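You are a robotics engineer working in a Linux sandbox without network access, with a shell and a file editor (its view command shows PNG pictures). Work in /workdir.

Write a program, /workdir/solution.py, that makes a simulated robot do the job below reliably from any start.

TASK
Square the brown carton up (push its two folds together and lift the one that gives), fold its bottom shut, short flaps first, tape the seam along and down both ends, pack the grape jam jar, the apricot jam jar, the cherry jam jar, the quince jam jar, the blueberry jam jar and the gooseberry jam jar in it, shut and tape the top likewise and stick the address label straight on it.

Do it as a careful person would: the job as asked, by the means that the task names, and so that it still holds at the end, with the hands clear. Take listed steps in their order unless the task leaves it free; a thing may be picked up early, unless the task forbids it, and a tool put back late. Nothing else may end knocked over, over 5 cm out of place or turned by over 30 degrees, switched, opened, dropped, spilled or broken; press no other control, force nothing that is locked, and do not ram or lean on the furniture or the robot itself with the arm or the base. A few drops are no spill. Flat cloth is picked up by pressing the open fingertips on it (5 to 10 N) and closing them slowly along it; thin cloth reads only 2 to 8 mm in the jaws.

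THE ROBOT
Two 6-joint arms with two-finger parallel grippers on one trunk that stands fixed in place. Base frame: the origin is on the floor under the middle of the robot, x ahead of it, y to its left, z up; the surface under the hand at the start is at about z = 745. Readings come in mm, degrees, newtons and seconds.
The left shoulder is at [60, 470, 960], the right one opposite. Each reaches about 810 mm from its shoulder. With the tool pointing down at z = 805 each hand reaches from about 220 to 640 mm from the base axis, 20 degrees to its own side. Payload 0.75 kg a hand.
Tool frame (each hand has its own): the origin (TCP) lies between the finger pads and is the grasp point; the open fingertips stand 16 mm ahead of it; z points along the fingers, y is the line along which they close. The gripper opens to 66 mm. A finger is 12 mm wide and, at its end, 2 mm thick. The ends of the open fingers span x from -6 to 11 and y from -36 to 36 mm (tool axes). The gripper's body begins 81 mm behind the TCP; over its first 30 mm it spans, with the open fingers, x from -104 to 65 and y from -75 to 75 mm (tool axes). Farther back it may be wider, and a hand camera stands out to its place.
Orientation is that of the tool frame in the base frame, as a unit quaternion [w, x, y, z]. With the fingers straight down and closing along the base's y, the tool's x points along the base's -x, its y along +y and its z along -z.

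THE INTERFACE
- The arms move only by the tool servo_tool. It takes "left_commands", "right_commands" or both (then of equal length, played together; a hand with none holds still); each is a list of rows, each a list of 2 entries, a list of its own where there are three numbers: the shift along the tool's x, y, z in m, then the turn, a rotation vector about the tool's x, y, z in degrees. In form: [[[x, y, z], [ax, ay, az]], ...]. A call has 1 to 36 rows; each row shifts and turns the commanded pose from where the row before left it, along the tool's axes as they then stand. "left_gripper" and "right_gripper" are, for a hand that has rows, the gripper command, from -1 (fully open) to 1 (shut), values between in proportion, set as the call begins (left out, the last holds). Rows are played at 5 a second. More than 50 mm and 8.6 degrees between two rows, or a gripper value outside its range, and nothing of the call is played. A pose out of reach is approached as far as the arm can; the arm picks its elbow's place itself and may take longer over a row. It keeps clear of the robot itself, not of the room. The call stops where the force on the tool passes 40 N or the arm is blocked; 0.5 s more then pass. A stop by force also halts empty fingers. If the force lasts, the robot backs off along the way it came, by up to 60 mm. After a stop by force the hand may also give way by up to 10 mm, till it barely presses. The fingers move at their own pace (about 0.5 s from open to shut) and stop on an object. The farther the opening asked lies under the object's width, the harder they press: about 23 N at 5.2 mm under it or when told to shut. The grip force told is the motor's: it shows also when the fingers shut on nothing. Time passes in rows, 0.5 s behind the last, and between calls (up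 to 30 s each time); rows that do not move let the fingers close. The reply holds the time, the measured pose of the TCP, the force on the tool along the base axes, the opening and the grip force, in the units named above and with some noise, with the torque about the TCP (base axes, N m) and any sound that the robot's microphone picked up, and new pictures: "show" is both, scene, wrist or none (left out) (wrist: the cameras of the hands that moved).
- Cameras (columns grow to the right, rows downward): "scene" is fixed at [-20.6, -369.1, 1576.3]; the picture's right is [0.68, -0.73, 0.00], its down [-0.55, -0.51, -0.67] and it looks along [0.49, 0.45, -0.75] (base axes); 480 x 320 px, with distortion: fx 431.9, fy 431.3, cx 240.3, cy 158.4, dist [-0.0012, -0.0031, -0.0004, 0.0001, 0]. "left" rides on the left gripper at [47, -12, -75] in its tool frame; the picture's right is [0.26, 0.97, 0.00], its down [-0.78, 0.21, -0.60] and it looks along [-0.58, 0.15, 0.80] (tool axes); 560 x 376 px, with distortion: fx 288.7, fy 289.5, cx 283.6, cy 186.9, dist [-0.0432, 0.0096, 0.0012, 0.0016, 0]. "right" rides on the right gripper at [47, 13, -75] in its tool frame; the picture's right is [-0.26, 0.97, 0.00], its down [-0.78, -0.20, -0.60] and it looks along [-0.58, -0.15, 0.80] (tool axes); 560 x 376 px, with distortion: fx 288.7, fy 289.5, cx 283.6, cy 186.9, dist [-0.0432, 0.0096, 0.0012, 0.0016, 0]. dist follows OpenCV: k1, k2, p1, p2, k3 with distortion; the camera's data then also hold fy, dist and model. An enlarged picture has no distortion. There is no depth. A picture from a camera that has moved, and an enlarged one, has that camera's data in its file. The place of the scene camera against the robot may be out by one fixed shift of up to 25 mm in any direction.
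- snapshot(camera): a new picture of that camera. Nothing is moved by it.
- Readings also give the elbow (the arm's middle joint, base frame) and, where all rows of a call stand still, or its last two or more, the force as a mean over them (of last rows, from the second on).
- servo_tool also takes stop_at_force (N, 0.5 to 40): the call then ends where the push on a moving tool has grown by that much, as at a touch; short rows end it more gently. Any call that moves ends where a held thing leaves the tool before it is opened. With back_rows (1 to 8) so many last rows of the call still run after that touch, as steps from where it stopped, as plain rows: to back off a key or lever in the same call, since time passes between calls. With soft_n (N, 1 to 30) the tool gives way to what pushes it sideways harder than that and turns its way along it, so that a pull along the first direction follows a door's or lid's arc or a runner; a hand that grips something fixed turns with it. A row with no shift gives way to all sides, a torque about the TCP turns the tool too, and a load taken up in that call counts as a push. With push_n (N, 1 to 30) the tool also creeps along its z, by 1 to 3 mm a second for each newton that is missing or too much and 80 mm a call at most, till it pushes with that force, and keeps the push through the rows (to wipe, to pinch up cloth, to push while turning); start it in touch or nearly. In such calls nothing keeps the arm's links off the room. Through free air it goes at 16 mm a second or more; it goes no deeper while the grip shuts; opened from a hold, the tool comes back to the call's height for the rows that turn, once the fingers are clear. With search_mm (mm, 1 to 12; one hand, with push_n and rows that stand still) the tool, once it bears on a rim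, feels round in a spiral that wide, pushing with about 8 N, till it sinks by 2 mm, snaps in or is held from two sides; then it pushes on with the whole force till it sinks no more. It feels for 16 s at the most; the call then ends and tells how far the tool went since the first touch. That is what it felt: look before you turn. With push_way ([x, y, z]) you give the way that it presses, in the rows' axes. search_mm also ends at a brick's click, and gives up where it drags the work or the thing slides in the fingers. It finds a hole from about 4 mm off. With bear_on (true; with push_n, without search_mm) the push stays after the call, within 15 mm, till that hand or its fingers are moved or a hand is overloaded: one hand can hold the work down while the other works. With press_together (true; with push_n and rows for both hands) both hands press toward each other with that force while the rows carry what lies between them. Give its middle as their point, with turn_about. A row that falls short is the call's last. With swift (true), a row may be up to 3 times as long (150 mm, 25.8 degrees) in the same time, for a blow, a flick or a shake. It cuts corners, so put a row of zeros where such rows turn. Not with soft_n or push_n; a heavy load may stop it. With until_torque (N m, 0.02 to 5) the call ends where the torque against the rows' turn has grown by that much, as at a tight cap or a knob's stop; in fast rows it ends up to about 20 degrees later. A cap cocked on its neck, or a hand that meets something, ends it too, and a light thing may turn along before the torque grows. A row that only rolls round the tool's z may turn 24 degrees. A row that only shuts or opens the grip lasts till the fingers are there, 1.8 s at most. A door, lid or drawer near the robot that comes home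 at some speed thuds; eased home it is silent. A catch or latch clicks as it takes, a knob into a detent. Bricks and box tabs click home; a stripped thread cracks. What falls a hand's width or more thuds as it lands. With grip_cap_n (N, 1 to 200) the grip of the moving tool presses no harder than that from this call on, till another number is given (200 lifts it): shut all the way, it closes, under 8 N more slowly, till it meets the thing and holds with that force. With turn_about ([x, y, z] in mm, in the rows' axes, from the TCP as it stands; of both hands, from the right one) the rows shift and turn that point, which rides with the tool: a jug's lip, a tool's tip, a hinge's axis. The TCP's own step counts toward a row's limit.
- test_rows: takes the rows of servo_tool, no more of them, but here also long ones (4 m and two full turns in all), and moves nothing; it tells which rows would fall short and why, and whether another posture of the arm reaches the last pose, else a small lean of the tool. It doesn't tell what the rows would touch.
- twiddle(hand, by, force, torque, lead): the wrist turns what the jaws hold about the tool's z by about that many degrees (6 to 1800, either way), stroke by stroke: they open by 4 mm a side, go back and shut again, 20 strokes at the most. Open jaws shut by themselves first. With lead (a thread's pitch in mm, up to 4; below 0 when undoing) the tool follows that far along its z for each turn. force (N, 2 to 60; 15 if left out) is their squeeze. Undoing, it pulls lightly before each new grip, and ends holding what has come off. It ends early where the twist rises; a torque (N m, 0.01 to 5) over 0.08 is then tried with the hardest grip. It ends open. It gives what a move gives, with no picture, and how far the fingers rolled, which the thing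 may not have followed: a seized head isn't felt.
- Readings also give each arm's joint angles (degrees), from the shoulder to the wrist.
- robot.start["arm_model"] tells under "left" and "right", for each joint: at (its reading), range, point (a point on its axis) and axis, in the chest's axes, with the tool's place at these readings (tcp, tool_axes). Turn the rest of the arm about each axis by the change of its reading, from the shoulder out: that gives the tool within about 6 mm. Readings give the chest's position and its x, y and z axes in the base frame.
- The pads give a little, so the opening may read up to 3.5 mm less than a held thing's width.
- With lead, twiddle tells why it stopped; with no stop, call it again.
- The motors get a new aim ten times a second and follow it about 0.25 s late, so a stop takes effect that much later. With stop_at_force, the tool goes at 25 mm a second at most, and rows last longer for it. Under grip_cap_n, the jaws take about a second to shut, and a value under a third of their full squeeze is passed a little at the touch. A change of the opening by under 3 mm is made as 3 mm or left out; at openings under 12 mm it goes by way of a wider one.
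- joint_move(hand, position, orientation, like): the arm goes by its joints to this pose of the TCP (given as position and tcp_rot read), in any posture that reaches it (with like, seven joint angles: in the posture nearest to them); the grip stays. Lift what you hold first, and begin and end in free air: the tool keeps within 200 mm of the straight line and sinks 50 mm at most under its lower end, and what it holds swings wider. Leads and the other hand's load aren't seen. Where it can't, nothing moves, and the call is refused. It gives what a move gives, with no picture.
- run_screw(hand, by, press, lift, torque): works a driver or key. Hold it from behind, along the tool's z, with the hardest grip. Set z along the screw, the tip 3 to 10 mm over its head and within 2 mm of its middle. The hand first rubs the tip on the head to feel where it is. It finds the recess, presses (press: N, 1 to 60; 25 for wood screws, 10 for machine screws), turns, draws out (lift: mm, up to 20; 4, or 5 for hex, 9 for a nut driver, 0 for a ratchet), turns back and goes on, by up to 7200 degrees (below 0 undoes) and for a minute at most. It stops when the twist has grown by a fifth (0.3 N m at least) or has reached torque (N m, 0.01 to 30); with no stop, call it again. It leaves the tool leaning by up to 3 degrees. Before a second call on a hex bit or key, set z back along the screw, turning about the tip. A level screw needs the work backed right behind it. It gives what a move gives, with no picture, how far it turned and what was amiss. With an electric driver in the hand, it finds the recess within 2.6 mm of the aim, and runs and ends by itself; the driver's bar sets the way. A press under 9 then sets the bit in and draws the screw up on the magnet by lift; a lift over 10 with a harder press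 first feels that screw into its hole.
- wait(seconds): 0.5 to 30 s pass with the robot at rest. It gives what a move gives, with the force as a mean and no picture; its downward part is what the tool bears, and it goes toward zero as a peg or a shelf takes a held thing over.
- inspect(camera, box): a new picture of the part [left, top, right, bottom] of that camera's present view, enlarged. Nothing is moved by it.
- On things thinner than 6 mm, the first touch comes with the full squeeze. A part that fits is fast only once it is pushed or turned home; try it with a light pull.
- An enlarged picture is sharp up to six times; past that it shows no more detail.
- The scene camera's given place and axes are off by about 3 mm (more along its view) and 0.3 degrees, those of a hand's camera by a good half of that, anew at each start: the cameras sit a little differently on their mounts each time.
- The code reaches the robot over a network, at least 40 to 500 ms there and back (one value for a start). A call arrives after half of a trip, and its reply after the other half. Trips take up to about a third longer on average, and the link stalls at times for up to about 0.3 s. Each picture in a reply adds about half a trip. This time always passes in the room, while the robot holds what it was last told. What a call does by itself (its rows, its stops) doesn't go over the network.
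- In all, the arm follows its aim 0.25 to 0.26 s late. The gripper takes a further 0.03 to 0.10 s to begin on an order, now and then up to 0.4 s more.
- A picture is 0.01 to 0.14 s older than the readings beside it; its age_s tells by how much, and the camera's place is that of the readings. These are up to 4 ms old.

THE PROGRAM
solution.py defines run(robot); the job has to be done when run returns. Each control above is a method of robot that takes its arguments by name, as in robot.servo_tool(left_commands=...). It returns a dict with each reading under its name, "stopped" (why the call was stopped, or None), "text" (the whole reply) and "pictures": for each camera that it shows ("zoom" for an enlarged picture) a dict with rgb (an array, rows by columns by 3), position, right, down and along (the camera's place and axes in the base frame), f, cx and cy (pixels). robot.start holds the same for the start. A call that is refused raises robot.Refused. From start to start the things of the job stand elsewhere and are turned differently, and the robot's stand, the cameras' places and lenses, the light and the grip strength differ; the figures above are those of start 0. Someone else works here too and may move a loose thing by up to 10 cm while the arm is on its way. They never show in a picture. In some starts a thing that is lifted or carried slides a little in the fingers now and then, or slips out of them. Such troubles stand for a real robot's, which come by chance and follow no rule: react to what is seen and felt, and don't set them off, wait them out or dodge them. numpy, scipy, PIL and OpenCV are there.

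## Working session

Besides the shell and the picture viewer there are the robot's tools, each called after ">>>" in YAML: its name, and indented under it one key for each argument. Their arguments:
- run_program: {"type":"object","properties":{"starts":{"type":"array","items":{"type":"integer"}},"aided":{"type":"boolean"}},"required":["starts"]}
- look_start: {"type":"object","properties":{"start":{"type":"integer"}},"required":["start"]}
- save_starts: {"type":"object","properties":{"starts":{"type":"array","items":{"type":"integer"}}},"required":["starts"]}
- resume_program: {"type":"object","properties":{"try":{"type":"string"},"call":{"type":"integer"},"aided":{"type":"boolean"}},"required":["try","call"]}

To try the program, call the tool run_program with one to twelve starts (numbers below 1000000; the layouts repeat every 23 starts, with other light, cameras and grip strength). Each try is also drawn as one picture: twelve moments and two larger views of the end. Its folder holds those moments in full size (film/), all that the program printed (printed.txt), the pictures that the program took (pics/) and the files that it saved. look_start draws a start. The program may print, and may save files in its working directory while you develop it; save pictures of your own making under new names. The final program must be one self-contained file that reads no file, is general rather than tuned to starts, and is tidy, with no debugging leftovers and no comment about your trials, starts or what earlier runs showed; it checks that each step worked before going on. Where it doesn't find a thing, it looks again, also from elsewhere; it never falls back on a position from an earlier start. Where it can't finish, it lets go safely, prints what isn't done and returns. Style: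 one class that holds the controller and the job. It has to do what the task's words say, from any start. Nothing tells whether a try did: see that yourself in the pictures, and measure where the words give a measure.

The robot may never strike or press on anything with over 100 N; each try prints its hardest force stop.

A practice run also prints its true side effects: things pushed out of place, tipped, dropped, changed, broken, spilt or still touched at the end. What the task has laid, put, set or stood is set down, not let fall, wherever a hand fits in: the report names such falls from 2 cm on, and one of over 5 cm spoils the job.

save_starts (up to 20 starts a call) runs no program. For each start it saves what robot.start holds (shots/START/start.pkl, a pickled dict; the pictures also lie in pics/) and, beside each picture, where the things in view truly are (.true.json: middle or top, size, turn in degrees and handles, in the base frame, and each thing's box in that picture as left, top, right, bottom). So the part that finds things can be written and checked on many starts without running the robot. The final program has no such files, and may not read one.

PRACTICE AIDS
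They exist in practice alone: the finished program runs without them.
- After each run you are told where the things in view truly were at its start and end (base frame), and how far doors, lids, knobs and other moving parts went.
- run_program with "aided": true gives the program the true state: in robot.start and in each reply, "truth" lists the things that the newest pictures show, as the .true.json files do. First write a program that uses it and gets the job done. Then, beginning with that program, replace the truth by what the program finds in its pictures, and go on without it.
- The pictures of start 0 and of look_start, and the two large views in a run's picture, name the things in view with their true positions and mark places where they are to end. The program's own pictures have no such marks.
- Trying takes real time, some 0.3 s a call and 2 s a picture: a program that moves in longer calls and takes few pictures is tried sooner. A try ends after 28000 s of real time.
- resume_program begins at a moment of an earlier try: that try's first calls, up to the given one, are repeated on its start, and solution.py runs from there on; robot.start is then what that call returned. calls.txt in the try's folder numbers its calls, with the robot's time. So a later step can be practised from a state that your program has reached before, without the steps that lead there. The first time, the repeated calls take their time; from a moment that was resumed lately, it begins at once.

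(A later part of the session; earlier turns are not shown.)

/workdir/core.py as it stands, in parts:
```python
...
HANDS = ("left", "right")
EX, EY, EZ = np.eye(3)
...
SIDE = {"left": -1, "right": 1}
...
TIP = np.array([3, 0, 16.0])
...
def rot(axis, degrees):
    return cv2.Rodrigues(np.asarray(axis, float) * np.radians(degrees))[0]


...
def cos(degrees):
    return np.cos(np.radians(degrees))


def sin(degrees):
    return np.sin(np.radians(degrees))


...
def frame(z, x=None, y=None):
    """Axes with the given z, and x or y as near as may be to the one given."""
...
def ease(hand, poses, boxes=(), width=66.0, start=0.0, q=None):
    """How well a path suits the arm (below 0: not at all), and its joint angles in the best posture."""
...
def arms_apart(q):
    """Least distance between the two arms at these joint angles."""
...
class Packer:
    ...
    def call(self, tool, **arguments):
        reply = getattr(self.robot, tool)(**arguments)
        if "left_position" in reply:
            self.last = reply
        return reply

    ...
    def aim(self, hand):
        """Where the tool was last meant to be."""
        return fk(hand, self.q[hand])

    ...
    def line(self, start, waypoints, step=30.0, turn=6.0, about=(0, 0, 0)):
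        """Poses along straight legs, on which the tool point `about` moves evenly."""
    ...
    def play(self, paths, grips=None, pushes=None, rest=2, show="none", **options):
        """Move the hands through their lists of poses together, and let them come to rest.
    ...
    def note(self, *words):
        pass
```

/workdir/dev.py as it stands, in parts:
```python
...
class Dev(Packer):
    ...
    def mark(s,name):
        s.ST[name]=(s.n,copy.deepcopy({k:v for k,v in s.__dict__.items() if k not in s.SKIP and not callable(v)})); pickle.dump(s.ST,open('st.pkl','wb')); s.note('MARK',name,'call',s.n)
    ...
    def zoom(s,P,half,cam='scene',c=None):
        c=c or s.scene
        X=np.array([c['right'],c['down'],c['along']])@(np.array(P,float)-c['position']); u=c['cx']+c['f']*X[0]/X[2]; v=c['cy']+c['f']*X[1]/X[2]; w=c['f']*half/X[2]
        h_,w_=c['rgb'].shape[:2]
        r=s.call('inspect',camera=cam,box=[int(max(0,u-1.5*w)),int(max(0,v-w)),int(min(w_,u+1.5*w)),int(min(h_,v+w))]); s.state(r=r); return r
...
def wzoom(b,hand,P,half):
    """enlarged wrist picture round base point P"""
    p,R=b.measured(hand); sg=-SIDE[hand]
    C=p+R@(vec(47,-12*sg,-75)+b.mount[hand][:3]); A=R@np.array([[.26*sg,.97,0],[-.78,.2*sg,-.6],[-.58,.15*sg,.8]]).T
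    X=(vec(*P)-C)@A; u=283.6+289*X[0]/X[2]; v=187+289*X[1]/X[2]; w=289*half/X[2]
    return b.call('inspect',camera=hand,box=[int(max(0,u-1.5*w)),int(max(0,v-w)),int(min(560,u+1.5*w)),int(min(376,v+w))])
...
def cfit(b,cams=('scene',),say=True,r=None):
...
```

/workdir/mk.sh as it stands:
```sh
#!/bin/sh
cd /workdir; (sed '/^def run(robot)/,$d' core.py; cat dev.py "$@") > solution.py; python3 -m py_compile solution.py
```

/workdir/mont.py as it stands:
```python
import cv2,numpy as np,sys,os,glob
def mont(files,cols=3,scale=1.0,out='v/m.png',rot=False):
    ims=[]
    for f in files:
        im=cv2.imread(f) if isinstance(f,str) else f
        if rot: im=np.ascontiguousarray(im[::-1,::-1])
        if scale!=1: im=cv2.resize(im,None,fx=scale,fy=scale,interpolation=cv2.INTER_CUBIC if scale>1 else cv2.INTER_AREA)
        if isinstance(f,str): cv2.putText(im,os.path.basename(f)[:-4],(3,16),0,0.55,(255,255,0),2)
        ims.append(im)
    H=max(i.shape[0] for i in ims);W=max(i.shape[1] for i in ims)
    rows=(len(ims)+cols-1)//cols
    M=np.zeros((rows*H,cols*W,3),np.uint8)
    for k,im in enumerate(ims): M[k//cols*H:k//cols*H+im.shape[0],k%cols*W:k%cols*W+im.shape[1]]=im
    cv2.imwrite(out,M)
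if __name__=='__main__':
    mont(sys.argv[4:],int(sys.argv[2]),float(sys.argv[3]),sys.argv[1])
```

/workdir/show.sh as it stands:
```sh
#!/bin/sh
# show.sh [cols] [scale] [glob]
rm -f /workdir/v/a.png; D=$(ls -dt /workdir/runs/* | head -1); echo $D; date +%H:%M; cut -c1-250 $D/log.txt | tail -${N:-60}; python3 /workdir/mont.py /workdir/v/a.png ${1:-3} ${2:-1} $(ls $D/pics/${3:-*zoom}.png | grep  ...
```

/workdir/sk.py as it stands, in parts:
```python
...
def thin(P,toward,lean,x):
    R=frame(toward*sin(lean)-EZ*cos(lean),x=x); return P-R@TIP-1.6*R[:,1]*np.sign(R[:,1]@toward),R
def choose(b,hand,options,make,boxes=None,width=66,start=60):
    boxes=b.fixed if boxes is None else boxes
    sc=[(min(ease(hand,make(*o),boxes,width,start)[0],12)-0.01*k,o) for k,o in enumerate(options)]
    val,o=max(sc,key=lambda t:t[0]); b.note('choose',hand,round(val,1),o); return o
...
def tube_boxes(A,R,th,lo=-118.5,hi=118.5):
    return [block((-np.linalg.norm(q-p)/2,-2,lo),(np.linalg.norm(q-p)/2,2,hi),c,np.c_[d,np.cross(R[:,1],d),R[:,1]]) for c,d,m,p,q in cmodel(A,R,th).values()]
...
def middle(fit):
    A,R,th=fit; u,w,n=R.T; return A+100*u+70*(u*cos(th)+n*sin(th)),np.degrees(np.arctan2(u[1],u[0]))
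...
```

View /workdir/v/a.png

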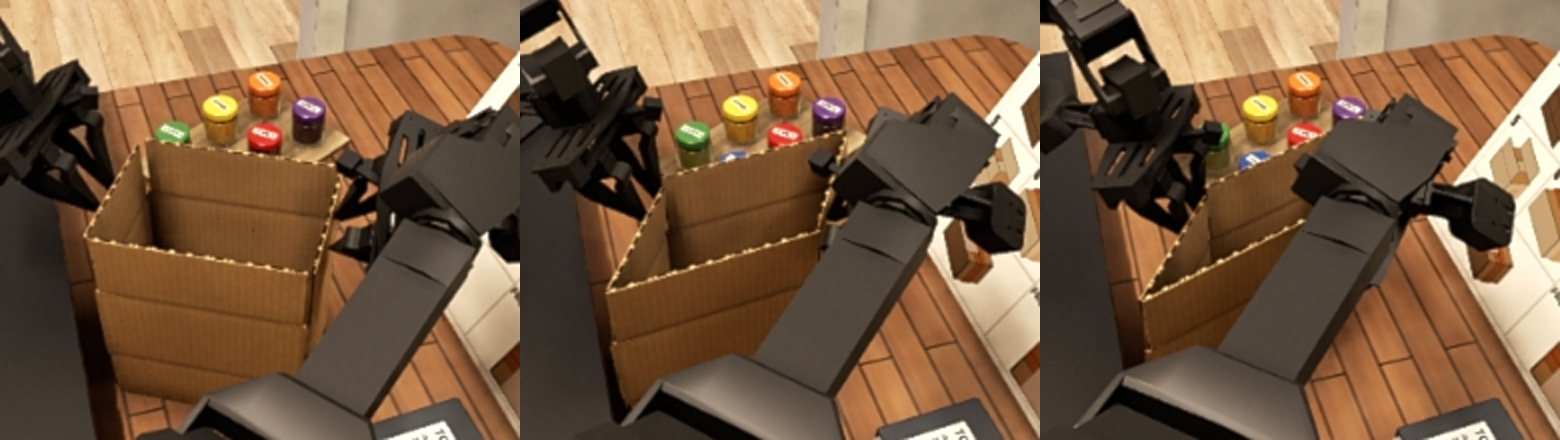

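```bash
cd /workdir
cat > e22.py <<'E'
RESUME=('052_start4','a')
def job(b):
    M,yaw=middle(b.fit); u=rot(EZ,yaw)@EX
    def g(h,x,z,lean,side,cam):
        i=u if h=='left' else -u
        P=M-100*i+44.5*EZ+x*i+z*EZ
        p,R=thin(P,i,lean,cam*np.cross(i,EZ)); T=rot(u,side*SIDE[h]); return P+T@(p-P),T@R
    pol=lambda a,r,lean:(r*sin(a)-3.5*cos(a),r*cos(a)+3.5*sin(a),lean)
    o={h:choose(b,h,[(s,c) for s in (0,10,20,30) for c in (1,-1)],lambda *s:[g(h,*a,*s) for a in((-20,80,0),pol(45,50,5),pol(90,45,20),pol(130,40,20))]) for h in HANDS}
    f=lambda h,*a:g(h,*a,*o[h])
    for h in HANDS: b.go(h,f(h,-20,80,0),f(h,*pol(90,45,20)))
    go=lambda L,step=10,**k:cfit(b,r=b.play({h:b.line(b.aim(h),[f(h,*a) for a in L],step) for h in HANDS},show='scene',**k))
    go([(-8,66,0)],grips={h:0 for h in HANDS}); b.mark('b')
    go([(-4,56,0)],4); go([(0,48,0)],4);  go([(6,42,0)],4)
    go([pol(30,45,0)],5); go([pol(45,45,5)]); go([pol(60,45,10)]);  go([pol(40,48,5),pol(20,50,0),pol(0,55,0)])
    if b.fit[2]<75: return
    go([pol(30,55,0),pol(60,50,10),pol(90,50,20)]); go([pol(105,48,20),pol(120,45,20)]); go([pol(135,42,20)]); go([pol(110,45,20),pol(90,50,20),pol(60,55,10),pol(30,55,0)])
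E
./mk.sh sk.py e22.py
```

```text
(no output)
```

>>> resume_program:
  try: "052_start4"
  call: 94
  aided: true

```text
start 4: the program ran to its end; ended at 245 s after 15 calls; force stops 0; side effects: none; picture: runs/053_start4/film.png
truly, at the start (base frame, mm): grape jam jar middle [544.0, 383.0, 783.0], turned 126.0 degrees; brown carton inside top [317.0, -5.0, 818.0], turned 0.0 degrees; apricot jam jar middle [503.0, 463.0, 783.0], turned 104.0 degrees; cherry jam jar middle [467.0, 342.0, 783.0], turned 138.0 degrees; quince jam jar middle [425.0, 422.0, 783.0], turned 113.0 degrees; blueberry jam jar middle [389.0, 301.0, 783.0], turned 118.0 degrees; gooseberry jam jar middle [347.0, 381.0, 783.0], turned 130.0 degrees; address label middle [443.0, -176.0, 820.0], turned -87.0 degrees; brown carton left wall middle [286.0, 37.0, 753.0], turned to 2.0 degrees (shut 90.0, open 0.0); brown carton left bottom flap middle [287.0, -43.0, 753.0], turned to 0.0 degrees (shut 90.0, open 0.0); brown carton left top flap middle [286.0, 116.0, 753.0], turned to 0.0 degrees (shut 90.0, open 0.0); brown carton front bottom flap middle [317.0, -47.0, 747.0], turned to 0.0 degrees (shut 90.0, open 0.0); brown carton front top flap middle [316.0, 121.0, 747.0], turned to 0.0 degrees (shut 90.0, open 0.0); brown carton back wall middle [456.0, 38.0, 756.0], turned to 178.0 degrees (shut 90.0, open 0.0); brown carton back bottom flap middle [457.0, -46.0, 756.0], turned to 0.0 degrees (shut 90.0, open 0.0); brown carton back top flap middle [456.0, 121.0, 756.0], turned to 0.0 degrees (shut 90.0, open 0.0)
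truly, at the end (base frame, mm): brown carton middle [336.0, -34.0, 864.0], turned -28.0 degrees; brown carton inside top [371.0, 29.0, 906.0], turned -28.0 degrees; apricot jam jar middle [503.0, 463.0, 783.0], turned 104.0 degrees; gooseberry jam jar middle [347.0, 381.0, 783.0], turned 130.0 degrees; address label middle [443.0, -176.0, 820.0], turned -87.0 degrees; brown carton left bottom flap middle [290.0, 73.0, 944.0], turned to 6.2 degrees (shut 90.0, open 0.0); brown carton right bottom flap middle [452.0, -14.0, 940.0], turned to 26.6 degrees (shut 90.0, open 0.0); brown carton front bottom flap middle [337.0, -33.0, 948.0], turned to 1.5 degrees (shut 90.0, open 0.0); brown carton back bottom flap middle [416.0, 86.0, 948.0], turned to -0.3 degrees (shut 90.0, open 0.0); brown carton left wall middle [287.0, 75.0, 864.0], turned to 84.8 degrees (shut 90.0, open 0.0); brown carton right wall middle [466.0, -23.0, 864.0], turned to 84.8 degrees (shut 90.0, open 0.0); brown carton back wall middle [416.0, 86.0, 864.0], turned to 95.2 degrees (shut 90.0, open 0.0); brown carton left top flap middle [286.0, 75.0, 784.0], turned to -1.3 degrees (shut 90.0, open 0.0); brown carton right top flap middle [465.0, -22.0, 784.0], turned to 0.6 degrees (shut 90.0, open 0.0); brown carton front top flap middle [336.0, -34.0, 780.0], turned to -0.4 degrees (shut 90.0, open 0.0); brown carton back top flap middle [415.0, 85.0, 780.0], turned to 1.6 degrees (shut 90.0, open 0.0)
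truly, parts that move: brown carton left wall turns from 90 (shut) to 0 (open) degrees: 2 at the start, 2 to 96 on the way, 84.8 at the end; brown carton left bottom flap turns from 90 (shut) to 0 (open) degrees: 0 at the start, -1.3 to 18.1 on the way, 6.2 at the end; brown carton left top flap turns from 90 (shut) to 0 (open) degrees: 0 at the start, -1.3 to 0 on the way, -1.3 at the end; brown carton front bottom flap turns from 90 (shut) to 0 (open) degrees: 0 at the start, 0 to 2.3 on the way, 1.5 at the end; brown carton front top flap turns from 90 (shut) to 0 (open) degrees: 0 at the start, -1.7 to 1.7 on the way, -0.4 at the end; brown carton back wall turns from 90 (shut) to 0 (open) degrees: 178 at the start, 84 to 178 on the way, 95.2 at the end; brown carton back bottom flap turns from 90 (shut) to 0 (open) degrees: 0 at the start, -1.6 to 1.3 on the way, -0.3 at the end; brown carton back top flap turns from 90 (shut) to 0 (open) degrees: 0 at the start, 0 to 1.7 on the way, 1.6 at the end
```

```bash
cd /workdir; N=32 ./show.sh 4 0.8 '*scene'
```

```text
/workdir/runs/053_start4
03:10
choose left 12.0 (0, 1)
choose right 11.9 (20, -1)
95 swing t209 |l [232 107 1073] e[3.2 -2 -1.6] r0 F[6 -9 3] w30
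96 swing t211 |l [232 109 1008] e[3.4 -0.7 3.4] r0 F[3 -4 3] w30
97 swing t213 |r [436 -22 1010] e[0.2 -2.7 5.3] r0 F[-10 -12 -4] w25
98 play t215 |l [239 102 991] e[0 -0.8 0.4] r0 F[0 -2 0] w0 |r [427 -13 992] e[1.7 -0.6 1.3] r0 F[3 4 2] w0
   FIT A [209.5  36.4 863.9] u [-30.4   0. ] w [0.0, -0.0, -1.0] th 87.5 rms 0.2 lb=-1 
MARK b call 98
99 play t217 |l [242 102 979] e[-0.7 0.5 -1.1] r0 F[1 -1 -2] w0 |r [426 -12 991] e[4.5 -0.9 10.6] r2 F[6 7 8] w0
   FIT A [209.6  37.3 863.9] u [-30.3   0. ] w [0.0, -0.0, -1.0] th 87.3 rms 0.2 kt=2 lb=-1 rb=1 
100 play t220 |l [246 99 974] e[-0.3 -0.5 1.2] r0 F[1 -4 3] w0 |r [424 -10 991] e[6.1 -1.1 18.7] r2 F[3 2 10] w0
   FIT A [210.   38.6 863.8] u [-30.7   0. ] w [0.0, -0.0, -1.0] th 87.3 rms 0.2 lb=3 rb=4 
101 play t222 |l [251 95 970] e[-0.4 -1 3.7] r1 F[-1 0 2] w0 |r [421 -6 991] e[7.4 -0.7 24.3] r3 F[3 2 13] w0
   FIT A [209.9  38.4 863.9] u [-30.4   0. ] w [-0.0, -0.0, -1.0] th 87.2 rms 0.2 lb=9 rb=7 
102 play t225 |l [260 88 967] e[-2.7 -0.9 2.2] r1 F[-2 1 3] w0 |r [406 3 987] e[4.2 1.8 21.4] r3 F[4 4 12] w0
   FIT A [209.4  37.5 863.8] u [-30.3   0.1] w [0.0, -0.0, -1.0] th 87.1 rms 0.2 lb=18 rb=22 
103 play t227 |l [265 82 961] e[-5.2 -2.6 3 ] r1 F[0 -3 3] w0 |r [395 10 971] e[0.3 4.4 12.6] r2 F[2 3 6] w0
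   FIT A [217.2  28.2 865.9] u [-29.   -0.5] w [-0.01, 0.0, -1.0] th 87.7 rms 0.2 ft=2 lb=17 rb=46 
104 play t229 |l [272 80 951] e[-3.9 -1.6 1.6] r1 F[-1 1 0] w0 |r [392 6 951] e[3.1 -2.6 1.7] r0 F[-6 -9 -3] w0
   FIT A [236.3  16.1 863.9] u [-29.    0.1] w [0.0, -0.0, -1.0] th 87.8 rms 0.2 ft=1 lb=6 rb=26 
105 play t232 |l [244 101 979] e[0.7 0.3 -0.3] r0 F[1 -2 -1] w0 |r [420 -10 981] e[-0.9 0.9 1.5] r0 F[1 2 1] w0
   FIT A [236.4  16.3 863.9] u [-29.1   0. ] w [0.0, -0.0, -1.0] th 87.7 rms 0.2 ft=1 lb=6 rb=26 
106 play t236 |l [283 77 927] e[-1.5 0.1 0.7] r0 F[-2 0 -1] w0 |r [380 16 930] e[-0.2 1.5 3.9] r0 F[-1 -1 1] w0
   FIT A [243.  10. 864.] u [-28.3  -0. ] w [-0.0, -0.0, -1.0] th 84.0 rms 0.2 ft=1 lb=6 rb=26 
107 play t238 |l [275 83 902] e[-1.2 1.6 -1.8] r0 F[-1 0 -1] w0 |r [385 16 916] e[-3.5 6 12.5] r1 F[2 5 8] w0
   FIT A [248.7  14.7 864. ] u [-27.9  -0. ] w [-0.0, -0.0, -1.0] th 84.2 rms 0.2 fb=2 ft=-1 lb=6 rb=30 
108 play t241 |l [269 87 895] e[-0.2 1.6 -0.5] r0 F[0 2 -2] w0 |r [385 17 917] e[-10.5 11.7 20.9] r2 F[-7 -2 9] w0
   FIT A [249.7  16.2 863.9] u [-28.3   0. ] w [-0.0, -0.0, -1.0] th 84.7 rms 0.2 fb=2 ft=-2 lb=6 rb=31 
109 play t244 |l [266 88 974] e[-0.7 1.1 0.5] r0 F[-2 2 -2] w0 |r [398 4 973] e[0.5 0.2 -0.7] r0 F[5 6 1] w0
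   FIT A [249.3  15.8 863.9] u [-28.6   0. ] w [-0.0, -0.0, -1.0] th 84.8 rms 0.2 fb=2 lb=6 rb=27 
```

```bash
cd /workdir
cat >> sk.py <<'E'
def fork(P,i,lean,side,cam,width):
    """outer finger's inner tip edge at P, pushing along i; body leans outward by lean and along i x z by side"""
    R=rot(i,side)@frame(i*sin(lean)-EZ*cos(lean),x=cam*np.cross(i,EZ)); y=R[:,1]*np.sign(R[:,1]@i)
    return P-R@TIP+y*width/2+6*abs(sin(side))*EZ,R
def flap_point(M,i,long,a,r,along=0):
    return M-(70 if long else 100)*i+(48.5 if long else 44.5)*EZ+r*(EZ*cos(a)+i*sin(a))+3.5*(EZ*sin(a)-i*cos(a))+along*np.cross(i,EZ)
E
cat > e22.py <<'E'
RESUME=('052_start4','a')
def job(b):
    W=44
    for long in (0,1):
        cfit(b); M,yaw=middle(b.fit); u=rot(EZ,yaw)@EX; i0=np.cross(u,EZ) if long else u; I={'left':i0,'right':-i0}
        g=lambda h,a,r,out,*o:fork(flap_point(M,I[h],long,a,r)-out*I[h],I[h],*o,W)
        o={h:choose(b,h,[(l,s,c) for l in (20,30) for s in (0,10,-10,20,-20) for c in (1,-1)],lambda *s:[g(h,*a,*s) for a in((0,95,18),(0,15,0),(45,50,0),(90,50,0),(90 if long else 125,50,0))]) for h in HANDS}
        f=lambda h,a,r,out=0:g(h,a,r,out,*o[h])
        for h in HANDS: b.go(h,f(h,0,95,18),f(h,90,50))
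        def go(step=12,**L): cfit(b,r=b.play({h:b.line(b.aim(h),[f(h,*a) for a in v],step) for h,v in L.items()},{h:W for h in L},show='scene'))
        go(left=[(0,95,18),(0,55,18),(0,55,4)],right=[(0,95,18),(0,55,18),(0,15,10),(0,15,0)])
        end=90 if long else 115
        go(left=[(a,55) for a in (0,15,30)]); go(left=[(a,53) for a in np.linspace(45,end,5)])
        go(left=[(a,53) for a in np.linspace(end,30,4)]+[(0,55,25),(0,-12,12),(0,-12,0)])
        go(right=[(0,55,4)]+[(a,55) for a in (0,15,30)]); go(right=[(a,53) for a in np.linspace(45,end+(0 if long else 15),5)])
        go(right=[(a,53) for a in np.linspace(end,30,4)]+[(0,95,25)],left=[(0,-12,15),(0,95,25)])
        b.extra=tube_boxes(*b.fit); b.mark('ab'[long])
E
./mk.sh sk.py e22.py
```

```text
(no output)
```

>>> resume_program:
  try: "052_start4"
  call: 94
  aided: true

```text
start 4: the program ran to its end; ended at 288 s after 24 calls; force stops 0; side effects: none; picture: runs/054_start4/film.png
truly, at the start (base frame, mm): grape jam jar middle [544.0, 383.0, 783.0], turned 126.0 degrees; brown carton inside top [317.0, -5.0, 818.0], turned 0.0 degrees; apricot jam jar middle [503.0, 463.0, 783.0], turned 104.0 degrees; cherry jam jar middle [467.0, 342.0, 783.0], turned 138.0 degrees; quince jam jar middle [425.0, 422.0, 783.0], turned 113.0 degrees; blueberry jam jar middle [389.0, 301.0, 783.0], turned 118.0 degrees; gooseberry jam jar middle [347.0, 381.0, 783.0], turned 130.0 degrees; address label middle [443.0, -176.0, 820.0], turned -87.0 degrees; brown carton left wall middle [286.0, 37.0, 753.0], turned to 2.0 degrees (shut 90.0, open 0.0); brown carton left bottom flap middle [287.0, -43.0, 753.0], turned to 0.0 degrees (shut 90.0, open 0.0); brown carton left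 top flap middle [286.0, 116.0, 753.0], turned to 0.0 degrees (shut 90.0, open 0.0); brown carton front bottom flap middle [317.0, -47.0, 747.0], turned to 0.0 degrees (shut 90.0, open 0.0); brown carton front top flap middle [316.0, 121.0, 747.0], turned to 0.0 degrees (shut 90.0, open 0.0); brown carton back wall middle [456.0, 38.0, 756.0], turned to 178.0 degrees (shut 90.0, open 0.0); brown carton back bottom flap middle [457.0, -46.0, 756.0], turned to 0.0 degrees (shut 90.0, open 0.0); brown carton back top flap middle [456.0, 121.0, 756.0], turned to 0.0 degrees (shut 90.0, open 0.0)
truly, at the end (base frame, mm): brown carton middle [314.0, 12.0, 864.0], turned -23.0 degrees; grape jam jar middle [544.0, 383.0, 783.0], turned 126.0 degrees; brown carton inside top [342.0, 78.0, 906.0], turned -23.0 degrees; apricot jam jar middle [503.0, 463.0, 783.0], turned 104.0 degrees; cherry jam jar middle [467.0, 342.0, 783.0], turned 138.0 degrees; quince jam jar middle [425.0, 422.0, 783.0], turned 113.0 degrees; blueberry jam jar middle [389.0, 301.0, 783.0], turned 118.0 degrees; address label middle [443.0, -176.0, 820.0], turned -87.0 degrees; brown carton back bottom flap middle [375.0, 141.0, 948.0], turned to 1.4 degrees (shut 90.0, open 0.0); brown carton front bottom flap middle [314.0, 12.0, 948.0], turned to 1.2 degrees (shut 90.0, open 0.0); brown carton right bottom flap middle [411.0, 50.0, 927.0], turned to 59.2 degrees (shut 90.0, open 0.0); brown carton left bottom flap middle [277.0, 104.0, 929.0], turned to 55.0 degrees (shut 90.0, open 0.0); brown carton back wall middle [375.0, 142.0, 864.0], turned to 92.4 degrees (shut 90.0, open 0.0); brown carton right wall middle [438.0, 37.0, 864.0], turned to 87.6 degrees (shut 90.0, open 0.0); brown carton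 back top flap middle [375.0, 142.0, 780.0], turned to 0.2 degrees (shut 90.0, open 0.0); brown carton front top flap middle [314.0, 12.0, 780.0], turned to 1.2 degrees (shut 90.0, open 0.0)
truly, parts that move: brown carton left wall turns from 90 (shut) to 0 (open) degrees: 2 at the start, 2 to 87.5 on the way, 86.3 at the end; brown carton left bottom flap turns from 90 (shut) to 0 (open) degrees: 0 at the start, -1.3 to 103.8 on the way, 55 at the end; brown carton left top flap turns from 90 (shut) to 0 (open) degrees: 0 at the start, -1.3 to 0 on the way, -1.3 at the end; brown carton front bottom flap turns from 90 (shut) to 0 (open) degrees: 0 at the start, -1.6 to 5.2 on the way, 1.2 at the end; brown carton front top flap turns from 90 (shut) to 0 (open) degrees: 0 at the start, -3.6 to 5 on the way, 1.2 at the end; brown carton back wall turns from 90 (shut) to 0 (open) degrees: 178 at the start, 89.9 to 178 on the way, 92.4 at the end; brown carton back bottom flap turns from 90 (shut) to 0 (open) degrees: 0 at the start, 0 to 5.2 on the way, 1.4 at the end; brown carton back top flap turns from 90 (shut) to 0 (open) degrees: 0 at the start, -2.5 to 14.6 on the way, 0.2 at the end
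```

```bash
cd /workdir; N=52 ./show.sh 4 0.8 '*scene' | sed 's/ w \[[^]]*\]//; s/ rms 0.[0-9]//'
```

```text
/workdir/runs/054_start4
03:13
   FIT A [209.   36.3 863.7] u [-30.6   0. ] th 87.5 lb=-1 
choose left 12.0 (20, 0, 1)
choose right 11.9 (20, -20, 1)
96 swing t210 |l [246 100 1095] e[2.3 -0.8 -1.2] r0 F[5 -8 4] w30
97 swing t212 |l [245 101 1029] e[2.2 0.1 3.4] r0 F[3 -3 3] w30
98 swing t217 |r [416 -19 1031] e[-3.2 0.7 5.1] r1 F[-12 -12 -5] w25
99 play t221 |l [255 94 985] e[-0.6 0.2 -0.7] r0 F[0 2 -2] w44 |r [405 -11 941] e[1.3 -1.1 -5 ] r0 F[-1 -2 -4] w44
   FIT A [203.8  38.4 863.8] u [-30.4   0. ] th 87.4 lb=-1 
100 play t224 |l [277 75 982] e[-6.4 -2.2 1.4] r1 F[-4 2 1] w45
   FIT A [206.5  33.2 863.8] u [-29.5  -0. ] th 86.4 lb=18 rb=2 
101 play t227 |l [306 62 917] e[1.4 -2.8 5.2] r1 F[2 -3 3] w44
   FIT A [206.   37.1 863.9] u [-30.6   0.3] th 87.3 fb=-1 lb=104 rb=2 
102 play t234 |l [257 92 919] e[-1.4 0.3 0.1] r0 F[0 0 1] w44
   FIT A [205.6  37.3 863.6] u [-30.4   0.1] th 87.3 fb=-1 lb=81 rb=2 
103 play t237 |r [395 -4 981] e[15.6 -8.2 1 ] r2 F[11 7 4] w44
   FIT A [205.   37.6 863.9] u [-30.7   0. ] th 87.3 fb=-1 lb=81 rb=13 
104 play t241 |r [362 18 907] e[-2 4.8 7.5] r1 F[4 6 5] w44
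   FIT A [205.   37.5 863.6] u [-30.6   0.1] th 87.2 fb=-2 lb=80 rb=111 
105 play t246 |r [426 -23 1025] e[0.3 0.1 -0.3] r0 F[1 0 0] w44 |l [237 105 1027] e[-0.5 1.1 1.3] r0 F[-1 4 -1] w44
   FIT A [204.1  36.7 863.9] u [-30.7  -0. ] th 87.4 fb=-2 lb=55 lt=-1 rb=60 
MARK a call 105
   FIT A [204.1  36.7 863.9] u [-30.7  -0. ] th 87.4 fb=-2 lb=55 lt=-1 rb=60 
choose left 12.0 (20, 0, 1)
choose right 12.0 (20, 0, 1)
107 swing t250 |l [368 108 1103] e[-1.8 0.2 2.9] r0 F[-10 8 -7] w44
108 swing t252 |l [371 106 1027] e[1.2 -2 -2.8] r0 F[9 -9 2] w44
109 swing t255 |r [29 -288 1577] e[0.9 1.2 0.1] r1 F[4 5 8] w44
110 swing t260 |r [285 -21 1103] e[-1.7 -0.5 3.5] r1 F[-4 -8 -6] w44
111 swing t261 |r [285 -17 1030] e[-1.7 2.6 -0.3] r0 F[4 9 3] w44
112 play t265 |l [363 95 991] e[0.2 -1.1 0.9] r0 F[4 -4 1] w44 |r [296 -6 950] e[-0.6 -1.1 0.4] r0 F[-2 -5 -3] w44
   FIT A [204.1  36.7 864.2] u [-30.7  -0.1] th 87.4 fb=-2 ft=1 lt=-1 rb=60 
113 play t267 |l [363 83 987] e[16.7 14.9 2.9] r2 F[-2 11 -1] w45
   FIT A [206.   37.7 864.2] u [-34.   -0.1] th 89.7 kb=5 fb=4 ft=2 lt=-1 rb=60 
114 play t270 |l [374 75 945] e[42.3 31.2 7.1] r5 F[8 13 8] w46
   FIT A [204.   34.6 864. ] u [-34.2  -0. ] th 89.7 kb=5 kt=-2 fb=5 ft=5 rb=60 
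115 play t276 |l [363 95 924] e[1.9 2.1 0.6] r0 F[-1 2 -2] w44
   FIT A [202.1  29.5 864.1] u [-27.1  -0. ] th 88.0 kb=2 kt=-1 fb=1 ft=1 rb=59 
116 play t280 |r [307 17 990] e[-3.5 -2.1 6.2] r0 F[-5 -9 5] w45
   FIT A [213.   52.  865.1] u [-31.1  -0.1] th 90.2 kb=2 kt=7 fb=5 lb=55 lt=-1 rb=59 
117 play t283 |r [318 40 952] e[-7.3 -3.9 13.5] r1 F[-8 -15 14] w46
   FIT A [229.3  81.1 863.7] u [-34.1   0.1] th 90.1 kb=1 kt=15 fb=5 ft=-4 lb=55 rb=60 
118 play t288 |r [284 -25 1030] e[0.8 1 0.4] r0 F[2 6 1] w44 |l [376 116 1031] e[2 2.4 0.8] r0 F[-2 2 -1] w44
   FIT A [222.5  52.4 863.9] u [-22.9  -0. ] th 87.6 kb=1 fb=1 ft=1 lb=55 rb=59 
MARK b call 118
```

```bash
cd /workdir
cat > e23.py <<'E'
RESUME=('054_start4','a')
def job(b):
    W=20
    cfit(b); M,yaw=middle(b.fit); u=rot(EZ,yaw)@EX; I={'left':u,'right':-u}; o={'left':(15,0,1),'right':(15,-10,1)}
    f=lambda h,a,r,out=0:fork(flap_point(M,I[h],0,a,r)-out*I[h],I[h],*o[h],W)
    def go(step=12,**L): cfit(b,r=b.play({h:b.line(b.aim(h),[f(h,*a) for a in v],step) for h,v in L.items()},{h:W for h in L},show='scene'))
    go(left=[(30,70),(60,55),(90,55),(120,55)]); go(left=[(80,55),(40,55)])
    go(left=[(60,55),(90,55),(120,55)]); b.call('wait',seconds=30); b.call('wait',seconds=30); go(left=[(80,55),(40,55)]); b.call('wait',seconds=20); cfit(b)
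    go(left=[(a,55) for a in (90,120,60)*4]); go(left=[(30,75)])
    go(right=[(30,70),(60,55),(90,50),(120,45),(135,42)]); go(right=[(150,40)]); go(right=[(120,45),(80,55),(40,55)])
E
./mk.sh sk.py e23.py
```

```text
(no output)
```

>>> resume_program:
  try: "054_start4"
  call: 105
  aided: true

```text
start 4: the program ran to its end; ended at 371 s after 15 calls; force stops 0; side effects: none; picture: runs/055_start4/film.png
truly, at the start (base frame, mm): grape jam jar middle [544.0, 383.0, 783.0], turned 126.0 degrees; brown carton inside top [317.0, -5.0, 818.0], turned 0.0 degrees; apricot jam jar middle [503.0, 463.0, 783.0], turned 104.0 degrees; cherry jam jar middle [467.0, 342.0, 783.0], turned 138.0 degrees; quince jam jar middle [425.0, 422.0, 783.0], turned 113.0 degrees; blueberry jam jar middle [389.0, 301.0, 783.0], turned 118.0 degrees; gooseberry jam jar middle [347.0, 381.0, 783.0], turned 130.0 degrees; address label middle [443.0, -176.0, 820.0], turned -87.0 degrees; brown carton left wall middle [286.0, 37.0, 753.0], turned to 2.0 degrees (shut 90.0, open 0.0); brown carton left bottom flap middle [287.0, -43.0, 753.0], turned to 0.0 degrees (shut 90.0, open 0.0); brown carton left top flap middle [286.0, 116.0, 753.0], turned to 0.0 degrees (shut 90.0, open 0.0); brown carton front bottom flap middle [317.0, -47.0, 747.0], turned to 0.0 degrees (shut 90.0, open 0.0); brown carton front top flap middle [316.0, 121.0, 747.0], turned to 0.0 degrees (shut 90.0, open 0.0); brown carton back wall middle [456.0, 38.0, 756.0], turned to 178.0 degrees (shut 90.0, open 0.0); brown carton back bottom flap middle [457.0, -46.0, 756.0], turned to 0.0 degrees (shut 90.0, open 0.0); brown carton back top flap middle [456.0, 121.0, 756.0],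 turned to 0.0 degrees (shut 90.0, open 0.0)
truly, at the end (base frame, mm): brown carton middle [293.0, -18.0, 864.0], turned -30.0 degrees; grape jam jar middle [544.0, 383.0, 783.0], turned 126.0 degrees; brown carton inside top [329.0, 44.0, 906.0], turned -30.0 degrees; apricot jam jar middle [503.0, 463.0, 783.0], turned 104.0 degrees; cherry jam jar middle [467.0, 342.0, 783.0], turned 138.0 degrees; quince jam jar middle [425.0, 422.0, 783.0], turned 113.0 degrees; blueberry jam jar middle [389.0, 301.0, 783.0], turned 118.0 degrees; gooseberry jam jar middle [347.0, 381.0, 783.0], turned 130.0 degrees; address label middle [443.0, -176.0, 820.0], turned -87.0 degrees; brown carton right bottom flap middle [393.0, 9.0, 922.0], turned to 67.0 degrees (shut 90.0, open 0.0); brown carton left bottom flap middle [272.0, 76.0, 923.0], turned to 66.4 degrees (shut 90.0, open 0.0); brown carton front bottom flap middle [293.0, -19.0, 948.0], turned to -1.4 degrees (shut 90.0, open 0.0); brown carton back bottom flap middle [371.0, 103.0, 948.0], turned to 0.0 degrees (shut 90.0, open 0.0); brown carton right wall middle [420.0, -9.0, 864.0], turned to 87.2 degrees (shut 90.0, open 0.0); brown carton left wall middle [244.0, 93.0, 864.0], turned to 87.2 degrees (shut 90.0, open 0.0); brown carton back wall middle [371.0, 103.0, 864.0], turned to 92.8 degrees (shut 90.0, open 0.0)
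truly, parts that move: brown carton left wall turns from 90 (shut) to 0 (open) degrees: 2 at the start, 2 to 87.5 on the way, 87.2 at the end; brown carton left bottom flap turns from 90 (shut) to 0 (open) degrees: 0 at the start, -1.3 to 112.4 on the way, 66.4 at the end; brown carton left top flap turns from 90 (shut) to 0 (open) degrees: 0 at the start, -1.3 to 0 on the way, -1.3 at the end; brown carton front bottom flap turns from 90 (shut) to 0 (open) degrees: 0 at the start, -1.6 to 0.4 on the way, -1.4 at the end; brown carton front top flap turns from 90 (shut) to 0 (open) degrees: 0 at the start, 0 to 1.1 on the way, 0.9 at the end; brown carton back wall turns from 90 (shut) to 0 (open) degrees: 178 at the start, 92.5 to 178 on the way, 92.8 at the end; brown carton back bottom flap turns from 90 (shut) to 0 (open) degrees: 0 at the start, 0 to 0 on the way, 0 at the end; brown carton back top flap turns from 90 (shut) to 0 (open) degrees: 0 at the start, 0 to 0 on the way, 0 at the end
```

```bash
cd /workdir; cat > show.sh <<'E'
#!/bin/sh
# show.sh [cols] [scale] [glob]
rm -f /workdir/v/a.png; D=$(ls -dt /workdir/runs/* | head -1); echo $D; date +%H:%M; cut -c1-250 $D/log.txt | sed 's/ w \[[^]]*\]//; s/ rms 0.[0-9]//' | grep -v "${X:-zzzz}" | tail -${N:-60}; python3 /workdir/mont.py /workdir/v/a.png ${1:-3} ${2:-1} $(ls $D/pics/${3:-*zoom}.png 2>/dev/null| grep -v /000_ | tail -${K:-12}) 2>/dev/null
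E
./show.sh
```

```text
/workdir/runs/055_start4
03:18
   FIT A [204.1  36.7 863.9] u [-30.7  -0. ] th 87.4 fb=-2 lb=55 lt=-1 rb=60 
107 play t252 |l [294 69 905] e[2.8 -0.7 3.4] r1 F[2 0 1] w20
   FIT A [204.1  37.2 864. ] u [-30.9   0.1] th 87.5 fb=-2 ft=1 lb=112 lt=-1 rb=60 
108 play t255 |l [277 79 972] e[0.2 0.5 1 ] r0 F[0 1 0] w20
   FIT A [203.4  39.  864.1] u [-31.  -0.] th 87.3 fb=-2 lb=62 lt=-1 rb=60 
109 play t258 |l [294 70 905] e[2.8 0 3.6] r1 F[0 0 1] w20
   FIT A [203.4  38.6 863.9] u [-31.1   0.1] th 87.3 fb=-2 lb=112 lt=-1 rb=60 
112 play t324 |l [278 80 970] e[0.6 1.6 -0.4] r0 F[-3 6 -3] w20
   FIT A [202.5  39.5 864. ] u [-31.2  -0. ] th 87.2 fb=-2 lb=67 lt=-1 rb=60 
   FIT A [202.5  39.5 864. ] u [-31.2  -0. ] th 87.2 fb=-2 lb=67 lt=-1 rb=60 
116 play t357 |l [289 72 958] e[0.3 0.9 1.3] r0 F[-2 3 -2] w20
   FIT A [193.9  46.3 864. ] u [-31.7  -0. ] th 87.3 fb=-1 lb=67 lt=-1 rb=60 
117 play t360 |l [278 77 993] e[-0.8 -0.1 -0.2] r0 F[0 0 -1] w20
   FIT A [193.9  46.3 863.9] u [-31.7  -0. ] th 87.3 fb=-1 lb=67 lt=-1 rb=60 
118 play t365 |r [374 13 906] e[-4.5 5.6 6.5] r1 F[1 4 4] w20
   FIT A [202.3  36.9 867.5] u [-29.8  -1. ] th 87.1 fb=-1 lb=67 rb=112 
119 play t367 |r [381 8 900] e[-5.6 5.8 5.8] r1 F[-6 -5 1] w20
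   FIT A [209.   32.6 863.6] u [-29.8   0.1] th 87.2 fb=-1 lb=66 rb=119 
120 play t370 |r [379 9 971] e[0.2 1.4 0.2] r0 F[-1 0 -1] w20
   FIT A [207.6  33.6 863.7] u [-30.1   0.1] th 87.2 fb=-1 lb=66 rb=67 
```

```bash
cd /workdir
cat > e23.py <<'E'
RESUME=('054_start4','a')
def job(b):
    cfit(b); M,yaw=middle(b.fit); M=M-3.5*EZ; u=rot(EZ,yaw)@EX; v=np.cross(EZ,u)
    def go(step=12,grips=None,**L): return cfit(b,r=b.play({h:b.line(b.aim(h),P,step) for h,P in L.items()},grips,show='scene'))
    l=lambda a,r,out=0:fork(flap_point(M,u,0,a,r)+20*v-out*u,u,35,0,-1,0)
    r=lambda a,r,up=0:fork(flap_point(M,-u,0,a,r)-15*v+up*EZ,-u,0,-14,-1,66)
    b.note(l(90,40)[1][:,0]@v,r(90,66)[1][:,0]@v,r(90,66)[1][:,2]@v)
    for h,P in (('left',[l(30,75),l(90,40)]),('right',[r(30,75),r(90,66)])): b.note(ease(h,P,q=b.q[h])[0])
    go(left=[l(20,85),l(45,50),l(70,44),l(93,42)],grips={'left':0})
    go(right=[r(20,85),r(45,52),r(70,52),r(92,54)],grips={'right':66}); b.note(arms_apart(b.q))
    go(right=[r(92,67,0)],step=5); b.note(arms_apart(b.q)); wzoom(b,'right',M+48*EZ-15*v,70); b.mark('a')
    go(left=[l(70,44),l(45,50),l(10,95,10)])
    l=lambda a,r,out=0,lean=10:fork(flap_point(M,-v,1,a,r)+out*v,-v,lean,0,1,0)
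    b.extra=tube_boxes(*b.fit); b.go('left',l(0,100,40,25),l(60,55,0,35)); b.note(arms_apart(b.q))
    go(left=[l(0,62,20,25),l(0,62,0,25),l(15,58,0,25),l(30,55,0,30)],step=6); b.note(arms_apart(b.q))
    go(left=[l(45,52,0,35),l(60,50,0,35)],step=6); b.note(arms_apart(b.q)); b.mark('b')
    if b.flaps['back bottom flap']<35: return
    go(right=[r(92,67,100)])
    go(left=[l(75,50,0,35),l(92,50,0,35)],step=6)
    r=lambda a,r,out=0,lean=10:fork(flap_point(M,v,1,a,r)-out*v,v,lean,0,1,0)
    b.go('right',r(0,100,40,25),r(90,55,0,35))
    go(right=[r(0,62,20,25),r(0,62,0,25),r(15,58,0,25),r(30,55,0,30)],step=6)
    go(right=[r(45,52,0,35),r(60,50,0,35),r(75,50,0,35),r(92,50,0,35)],step=6); b.note(arms_apart(b.q)); b.zoom(M+50*EZ,130); b.mark('c')
    go(right=[r(60,55,0,35),r(20,90,0,35)],left=[l(60,55,0,35),l(20,90,0,35)]); b.mark('d')
E
./mk.sh sk.py e23.py
```

```text
(no output)
```

>>> resume_program:
  try: "054_start4"
  call: 105
  aided: true

```text
start 4: the program ran to its end; ended at 247 s after 1 calls; force stops 0; side effects: none; picture: runs/056_start4/film.png
truly, at the start (base frame, mm): grape jam jar middle [544.0, 383.0, 783.0], turned 126.0 degrees; brown carton inside top [317.0, -5.0, 818.0], turned 0.0 degrees; apricot jam jar middle [503.0, 463.0, 783.0], turned 104.0 degrees; cherry jam jar middle [467.0, 342.0, 783.0], turned 138.0 degrees; quince jam jar middle [425.0, 422.0, 783.0], turned 113.0 degrees; blueberry jam jar middle [389.0, 301.0, 783.0], turned 118.0 degrees; gooseberry jam jar middle [347.0, 381.0, 783.0], turned 130.0 degrees; address label middle [443.0, -176.0, 820.0], turned -87.0 degrees; brown carton left wall middle [286.0, 37.0, 753.0], turned to 2.0 degrees (shut 90.0, open 0.0); brown carton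 left bottom flap middle [287.0, -43.0, 753.0], turned to 0.0 degrees (shut 90.0, open 0.0); brown carton left top flap middle [286.0, 116.0, 753.0], turned to 0.0 degrees (shut 90.0, open 0.0); brown carton front bottom flap middle [317.0, -47.0, 747.0], turned to 0.0 degrees (shut 90.0, open 0.0); brown carton front top flap middle [316.0, 121.0, 747.0], turned to 0.0 degrees (shut 90.0, open 0.0); brown carton back wall middle [456.0, 38.0, 756.0], turned to 178.0 degrees (shut 90.0, open 0.0); brown carton back bottom flap middle [457.0, -46.0, 756.0], turned to 0.0 degrees (shut 90.0, open 0.0); brown carton back top flap middle [456.0, 121.0, 756.0], turned to 0.0 degrees (shut 90.0, open 0.0)
truly, at the end (base frame, mm): brown carton middle [289.0, -16.0, 864.0], turned -31.0 degrees; brown carton inside top [326.0, 46.0, 906.0], turned -31.0 degrees; apricot jam jar middle [503.0, 463.0, 783.0], turned 104.0 degrees; cherry jam jar middle [467.0, 342.0, 783.0], turned 138.0 degrees; quince jam jar middle [425.0, 422.0, 783.0], turned 113.0 degrees; blueberry jam jar middle [389.0, 301.0, 783.0], turned 118.0 degrees; gooseberry jam jar middle [347.0, 381.0, 783.0], turned 130.0 degrees; address label middle [443.0, -176.0, 820.0], turned -87.0 degrees; brown carton left bottom flap middle [266.0, 80.0, 928.0], turned to 55.4 degrees (shut 90.0, open 0.0); brown carton right bottom flap middle [390.0, 9.0, 926.0], turned to 59.7 degrees (shut 90.0, open 0.0); brown carton back bottom flap middle [368.0, 104.0, 948.0], turned to 0.0 degrees (shut 90.0, open 0.0); brown carton front bottom flap middle [289.0, -17.0, 948.0], turned to -1.5 degrees (shut 90.0, open 0.0); brown carton left wall middle [241.0, 96.0, 864.0], turned to 87.4 degrees (shut 90.0, open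 0.0); brown carton right wall middle [416.0, -8.0, 864.0], turned to 87.4 degrees (shut 90.0, open 0.0); brown carton back wall middle [368.0, 104.0, 864.0], turned to 92.6 degrees (shut 90.0, open 0.0); brown carton left top flap middle [241.0, 97.0, 784.0], turned to -1.3 degrees (shut 90.0, open 0.0)
truly, parts that move: brown carton left wall turns from 90 (shut) to 0 (open) degrees: 2 at the start, 2 to 87.4 on the way, 87.4 at the end; brown carton left bottom flap turns from 90 (shut) to 0 (open) degrees: 0 at the start, 0 to 55.4 on the way, 55.4 at the end; brown carton left top flap turns from 90 (shut) to 0 (open) degrees: 0 at the start, -1.3 to 0 on the way, -1.3 at the end; brown carton front bottom flap turns from 90 (shut) to 0 (open) degrees: 0 at the start, -1.5 to 0 on the way, -1.5 at the end; brown carton front top flap turns from 90 (shut) to 0 (open) degrees: 0 at the start, 0 to 0 on the way, 0 at the end; brown carton back wall turns from 90 (shut) to 0 (open) degrees: 178 at the start, 92.6 to 178 on the way, 92.6 at the end; brown carton back bottom flap turns from 90 (shut) to 0 (open) degrees: 0 at the start, 0 to 0 on the way, 0 at the end; brown carton back top flap turns from 90 (shut) to 0 (open) degrees: 0 at the start, 0 to 0 on the way, 0 at the end
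EXC
```

```bash
cd /workdir; ./show.sh 2 0.8
```

```text
/workdir/runs/056_start4
03:19
   FIT A [204.1  36.6 863.9] u [-30.7  -0.1] th 87.4 fb=-2 lb=55 lt=-1 rb=60 
1.0 -0.9702957262759965 0.24192189559966773
48.10604527162664
-23.81305674860255
UNREACH left 7 38 [ 244.8  103.5 1018.7] [ 67.6  -2.9 104.1 -10.4  58.5 171.6] [ 67.4  -3.2 104.8 -10.3  57.3 177.3]
Traceback (most recent call last):
  File "solution.py", line 638, in run
    try: job(b)
         ~~~^^^
  File "solution.py", line 800, in job
    go(left=[l(20,85),l(45,50),l(70,44),l(93,42)],grips={'left':0})
    ~~^^^^^^^^^^^^^^^^^^^^^^^^^^^^^^^^^^^^^^^^^^^^^^^^^^^^^^^^^^^^^
  File "solution.py", line 795, in go
    def go(step=12,grips=None,**L): return cfit(b,r=b.play({h:b.line(b.aim(h),P,step) for h,P in L.items()},grips,show='scene'))
                                                    ~~~~~~^^^^^^^^^^^^^^^^^^^^^^^^^^^^^^^^^^^^^^^^^^^^^^^^^^^^^^^^^^^^^^^^^^^^^
  File "solution.py", line 601, in play
    r=super().play(paths,*a,**k); s.rep('play',paths,r,{h:v[-1] if v else s.aim(h) for h,v in paths.items()}); return r
  File "solution.py", line 324, in play
    raise RuntimeError(f"the {hand} hand can't reach its place")
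RuntimeError: the left hand can't reach its place
```

```bash
cd /workdir; sed -i 's/u,35,0,-1,0)/u,35,0,1,0)/; s/-u,0,-14,-1,66)/-u,0,-14,1,66)/' e23.py; ./mk.sh sk.py e23.py
```

```text
(no output)
```

>>> resume_program:
  try: "054_start4"
  call: 105
  aided: true

```text
start 4: the program ran to its end; ended at 252 s after 2 calls; force stops 0; side effects: jam carton left bottom is still touched; picture: runs/057_start4/film.png
truly, at the start (base frame, mm): grape jam jar middle [544.0, 383.0, 783.0], turned 126.0 degrees; brown carton inside top [317.0, -5.0, 818.0], turned 0.0 degrees; apricot jam jar middle [503.0, 463.0, 783.0], turned 104.0 degrees; cherry jam jar middle [467.0, 342.0, 783.0], turned 138.0 degrees; quince jam jar middle [425.0, 422.0, 783.0], turned 113.0 degrees; blueberry jam jar middle [389.0, 301.0, 783.0], turned 118.0 degrees; gooseberry jam jar middle [347.0, 381.0, 783.0], turned 130.0 degrees; address label middle [443.0, -176.0, 820.0], turned -87.0 degrees; brown carton left wall middle [286.0, 37.0, 753.0], turned to 2.0 degrees (shut 90.0, open 0.0); brown carton left bottom flap middle [287.0, -43.0, 753.0], turned to 0.0 degrees (shut 90.0, open 0.0); brown carton left top flap middle [286.0, 116.0, 753.0], turned to 0.0 degrees (shut 90.0, open 0.0); brown carton front bottom flap middle [317.0, -47.0, 747.0], turned to 0.0 degrees (shut 90.0, open 0.0); brown carton front top flap middle [316.0, 121.0, 747.0], turned to 0.0 degrees (shut 90.0, open 0.0); brown carton back wall middle [456.0, 38.0, 756.0], turned to 178.0 degrees (shut 90.0, open 0.0); brown carton back bottom flap middle [457.0, -46.0, 756.0], turned to 0.0 degrees (shut 90.0, open 0.0); brown carton back top flap middle [456.0, 121.0, 756.0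], turned to 0.0 degrees (shut 90.0, open 0.0)
truly, at the end (base frame, mm): brown carton middle [290.0, -16.0, 864.0], turned -31.0 degrees; brown carton inside top [326.0, 46.0, 906.0], turned -31.0 degrees; apricot jam jar middle [503.0, 463.0, 783.0], turned 104.0 degrees; cherry jam jar middle [467.0, 342.0, 783.0], turned 138.0 degrees; quince jam jar middle [425.0, 422.0, 783.0], turned 113.0 degrees; blueberry jam jar middle [389.0, 301.0, 783.0], turned 118.0 degrees; gooseberry jam jar middle [347.0, 381.0, 783.0], turned 130.0 degrees; address label middle [443.0, -176.0, 820.0], turned -87.0 degrees; brown carton left bottom flap middle [271.0, 77.0, 911.0], turned to 86.2 degrees (shut 90.0, open 0.0); brown carton left wall middle [242.0, 96.0, 864.0], turned to 87.3 degrees (shut 90.0, open 0.0); brown carton back bottom flap middle [369.0, 104.0, 948.0], turned to 0.0 degrees (shut 90.0, open 0.0); brown carton back wall middle [369.0, 104.0, 864.0], turned to 92.7 degrees (shut 90.0, open 0.0); brown carton right bottom flap middle [391.0, 9.0, 926.0], turned to 59.6 degrees (shut 90.0, open 0.0); brown carton front bottom flap middle [289.0, -17.0, 948.0], turned to -1.5 degrees (shut 90.0, open 0.0); brown carton left top flap middle [241.0, 97.0, 784.0], turned to -1.3 degrees (shut 90.0, open 0.0); brown carton right wall middle [417.0, -8.0, 864.0], turned to 87.3 degrees (shut 90.0, open 0.0)
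truly, parts that move: brown carton left wall turns from 90 (shut) to 0 (open) degrees: 2 at the start, 2 to 87.4 on the way, 87.3 at the end; brown carton left bottom flap turns from 90 (shut) to 0 (open) degrees: 0 at the start, 0 to 86.9 on the way, 86.2 at the end; brown carton left top flap turns from 90 (shut) to 0 (open) degrees: 0 at the start, -1.3 to 0 on the way, -1.3 at the end; brown carton front bottom flap turns from 90 (shut) to 0 (open) degrees: 0 at the start, -1.5 to 0 on the way, -1.5 at the end; brown carton front top flap turns from 90 (shut) to 0 (open) degrees: 0 at the start, 0 to 0 on the way, 0 at the end; brown carton back wall turns from 90 (shut) to 0 (open) degrees: 178 at the start, 92.6 to 178 on the way, 92.7 at the end; brown carton back bottom flap turns from 90 (shut) to 0 (open) degrees: 0 at the start, 0 to 0 on the way, 0 at the end; brown carton back top flap turns from 90 (shut) to 0 (open) degrees: 0 at the start, 0 to 0 on the way, 0 at the end
EXC
```

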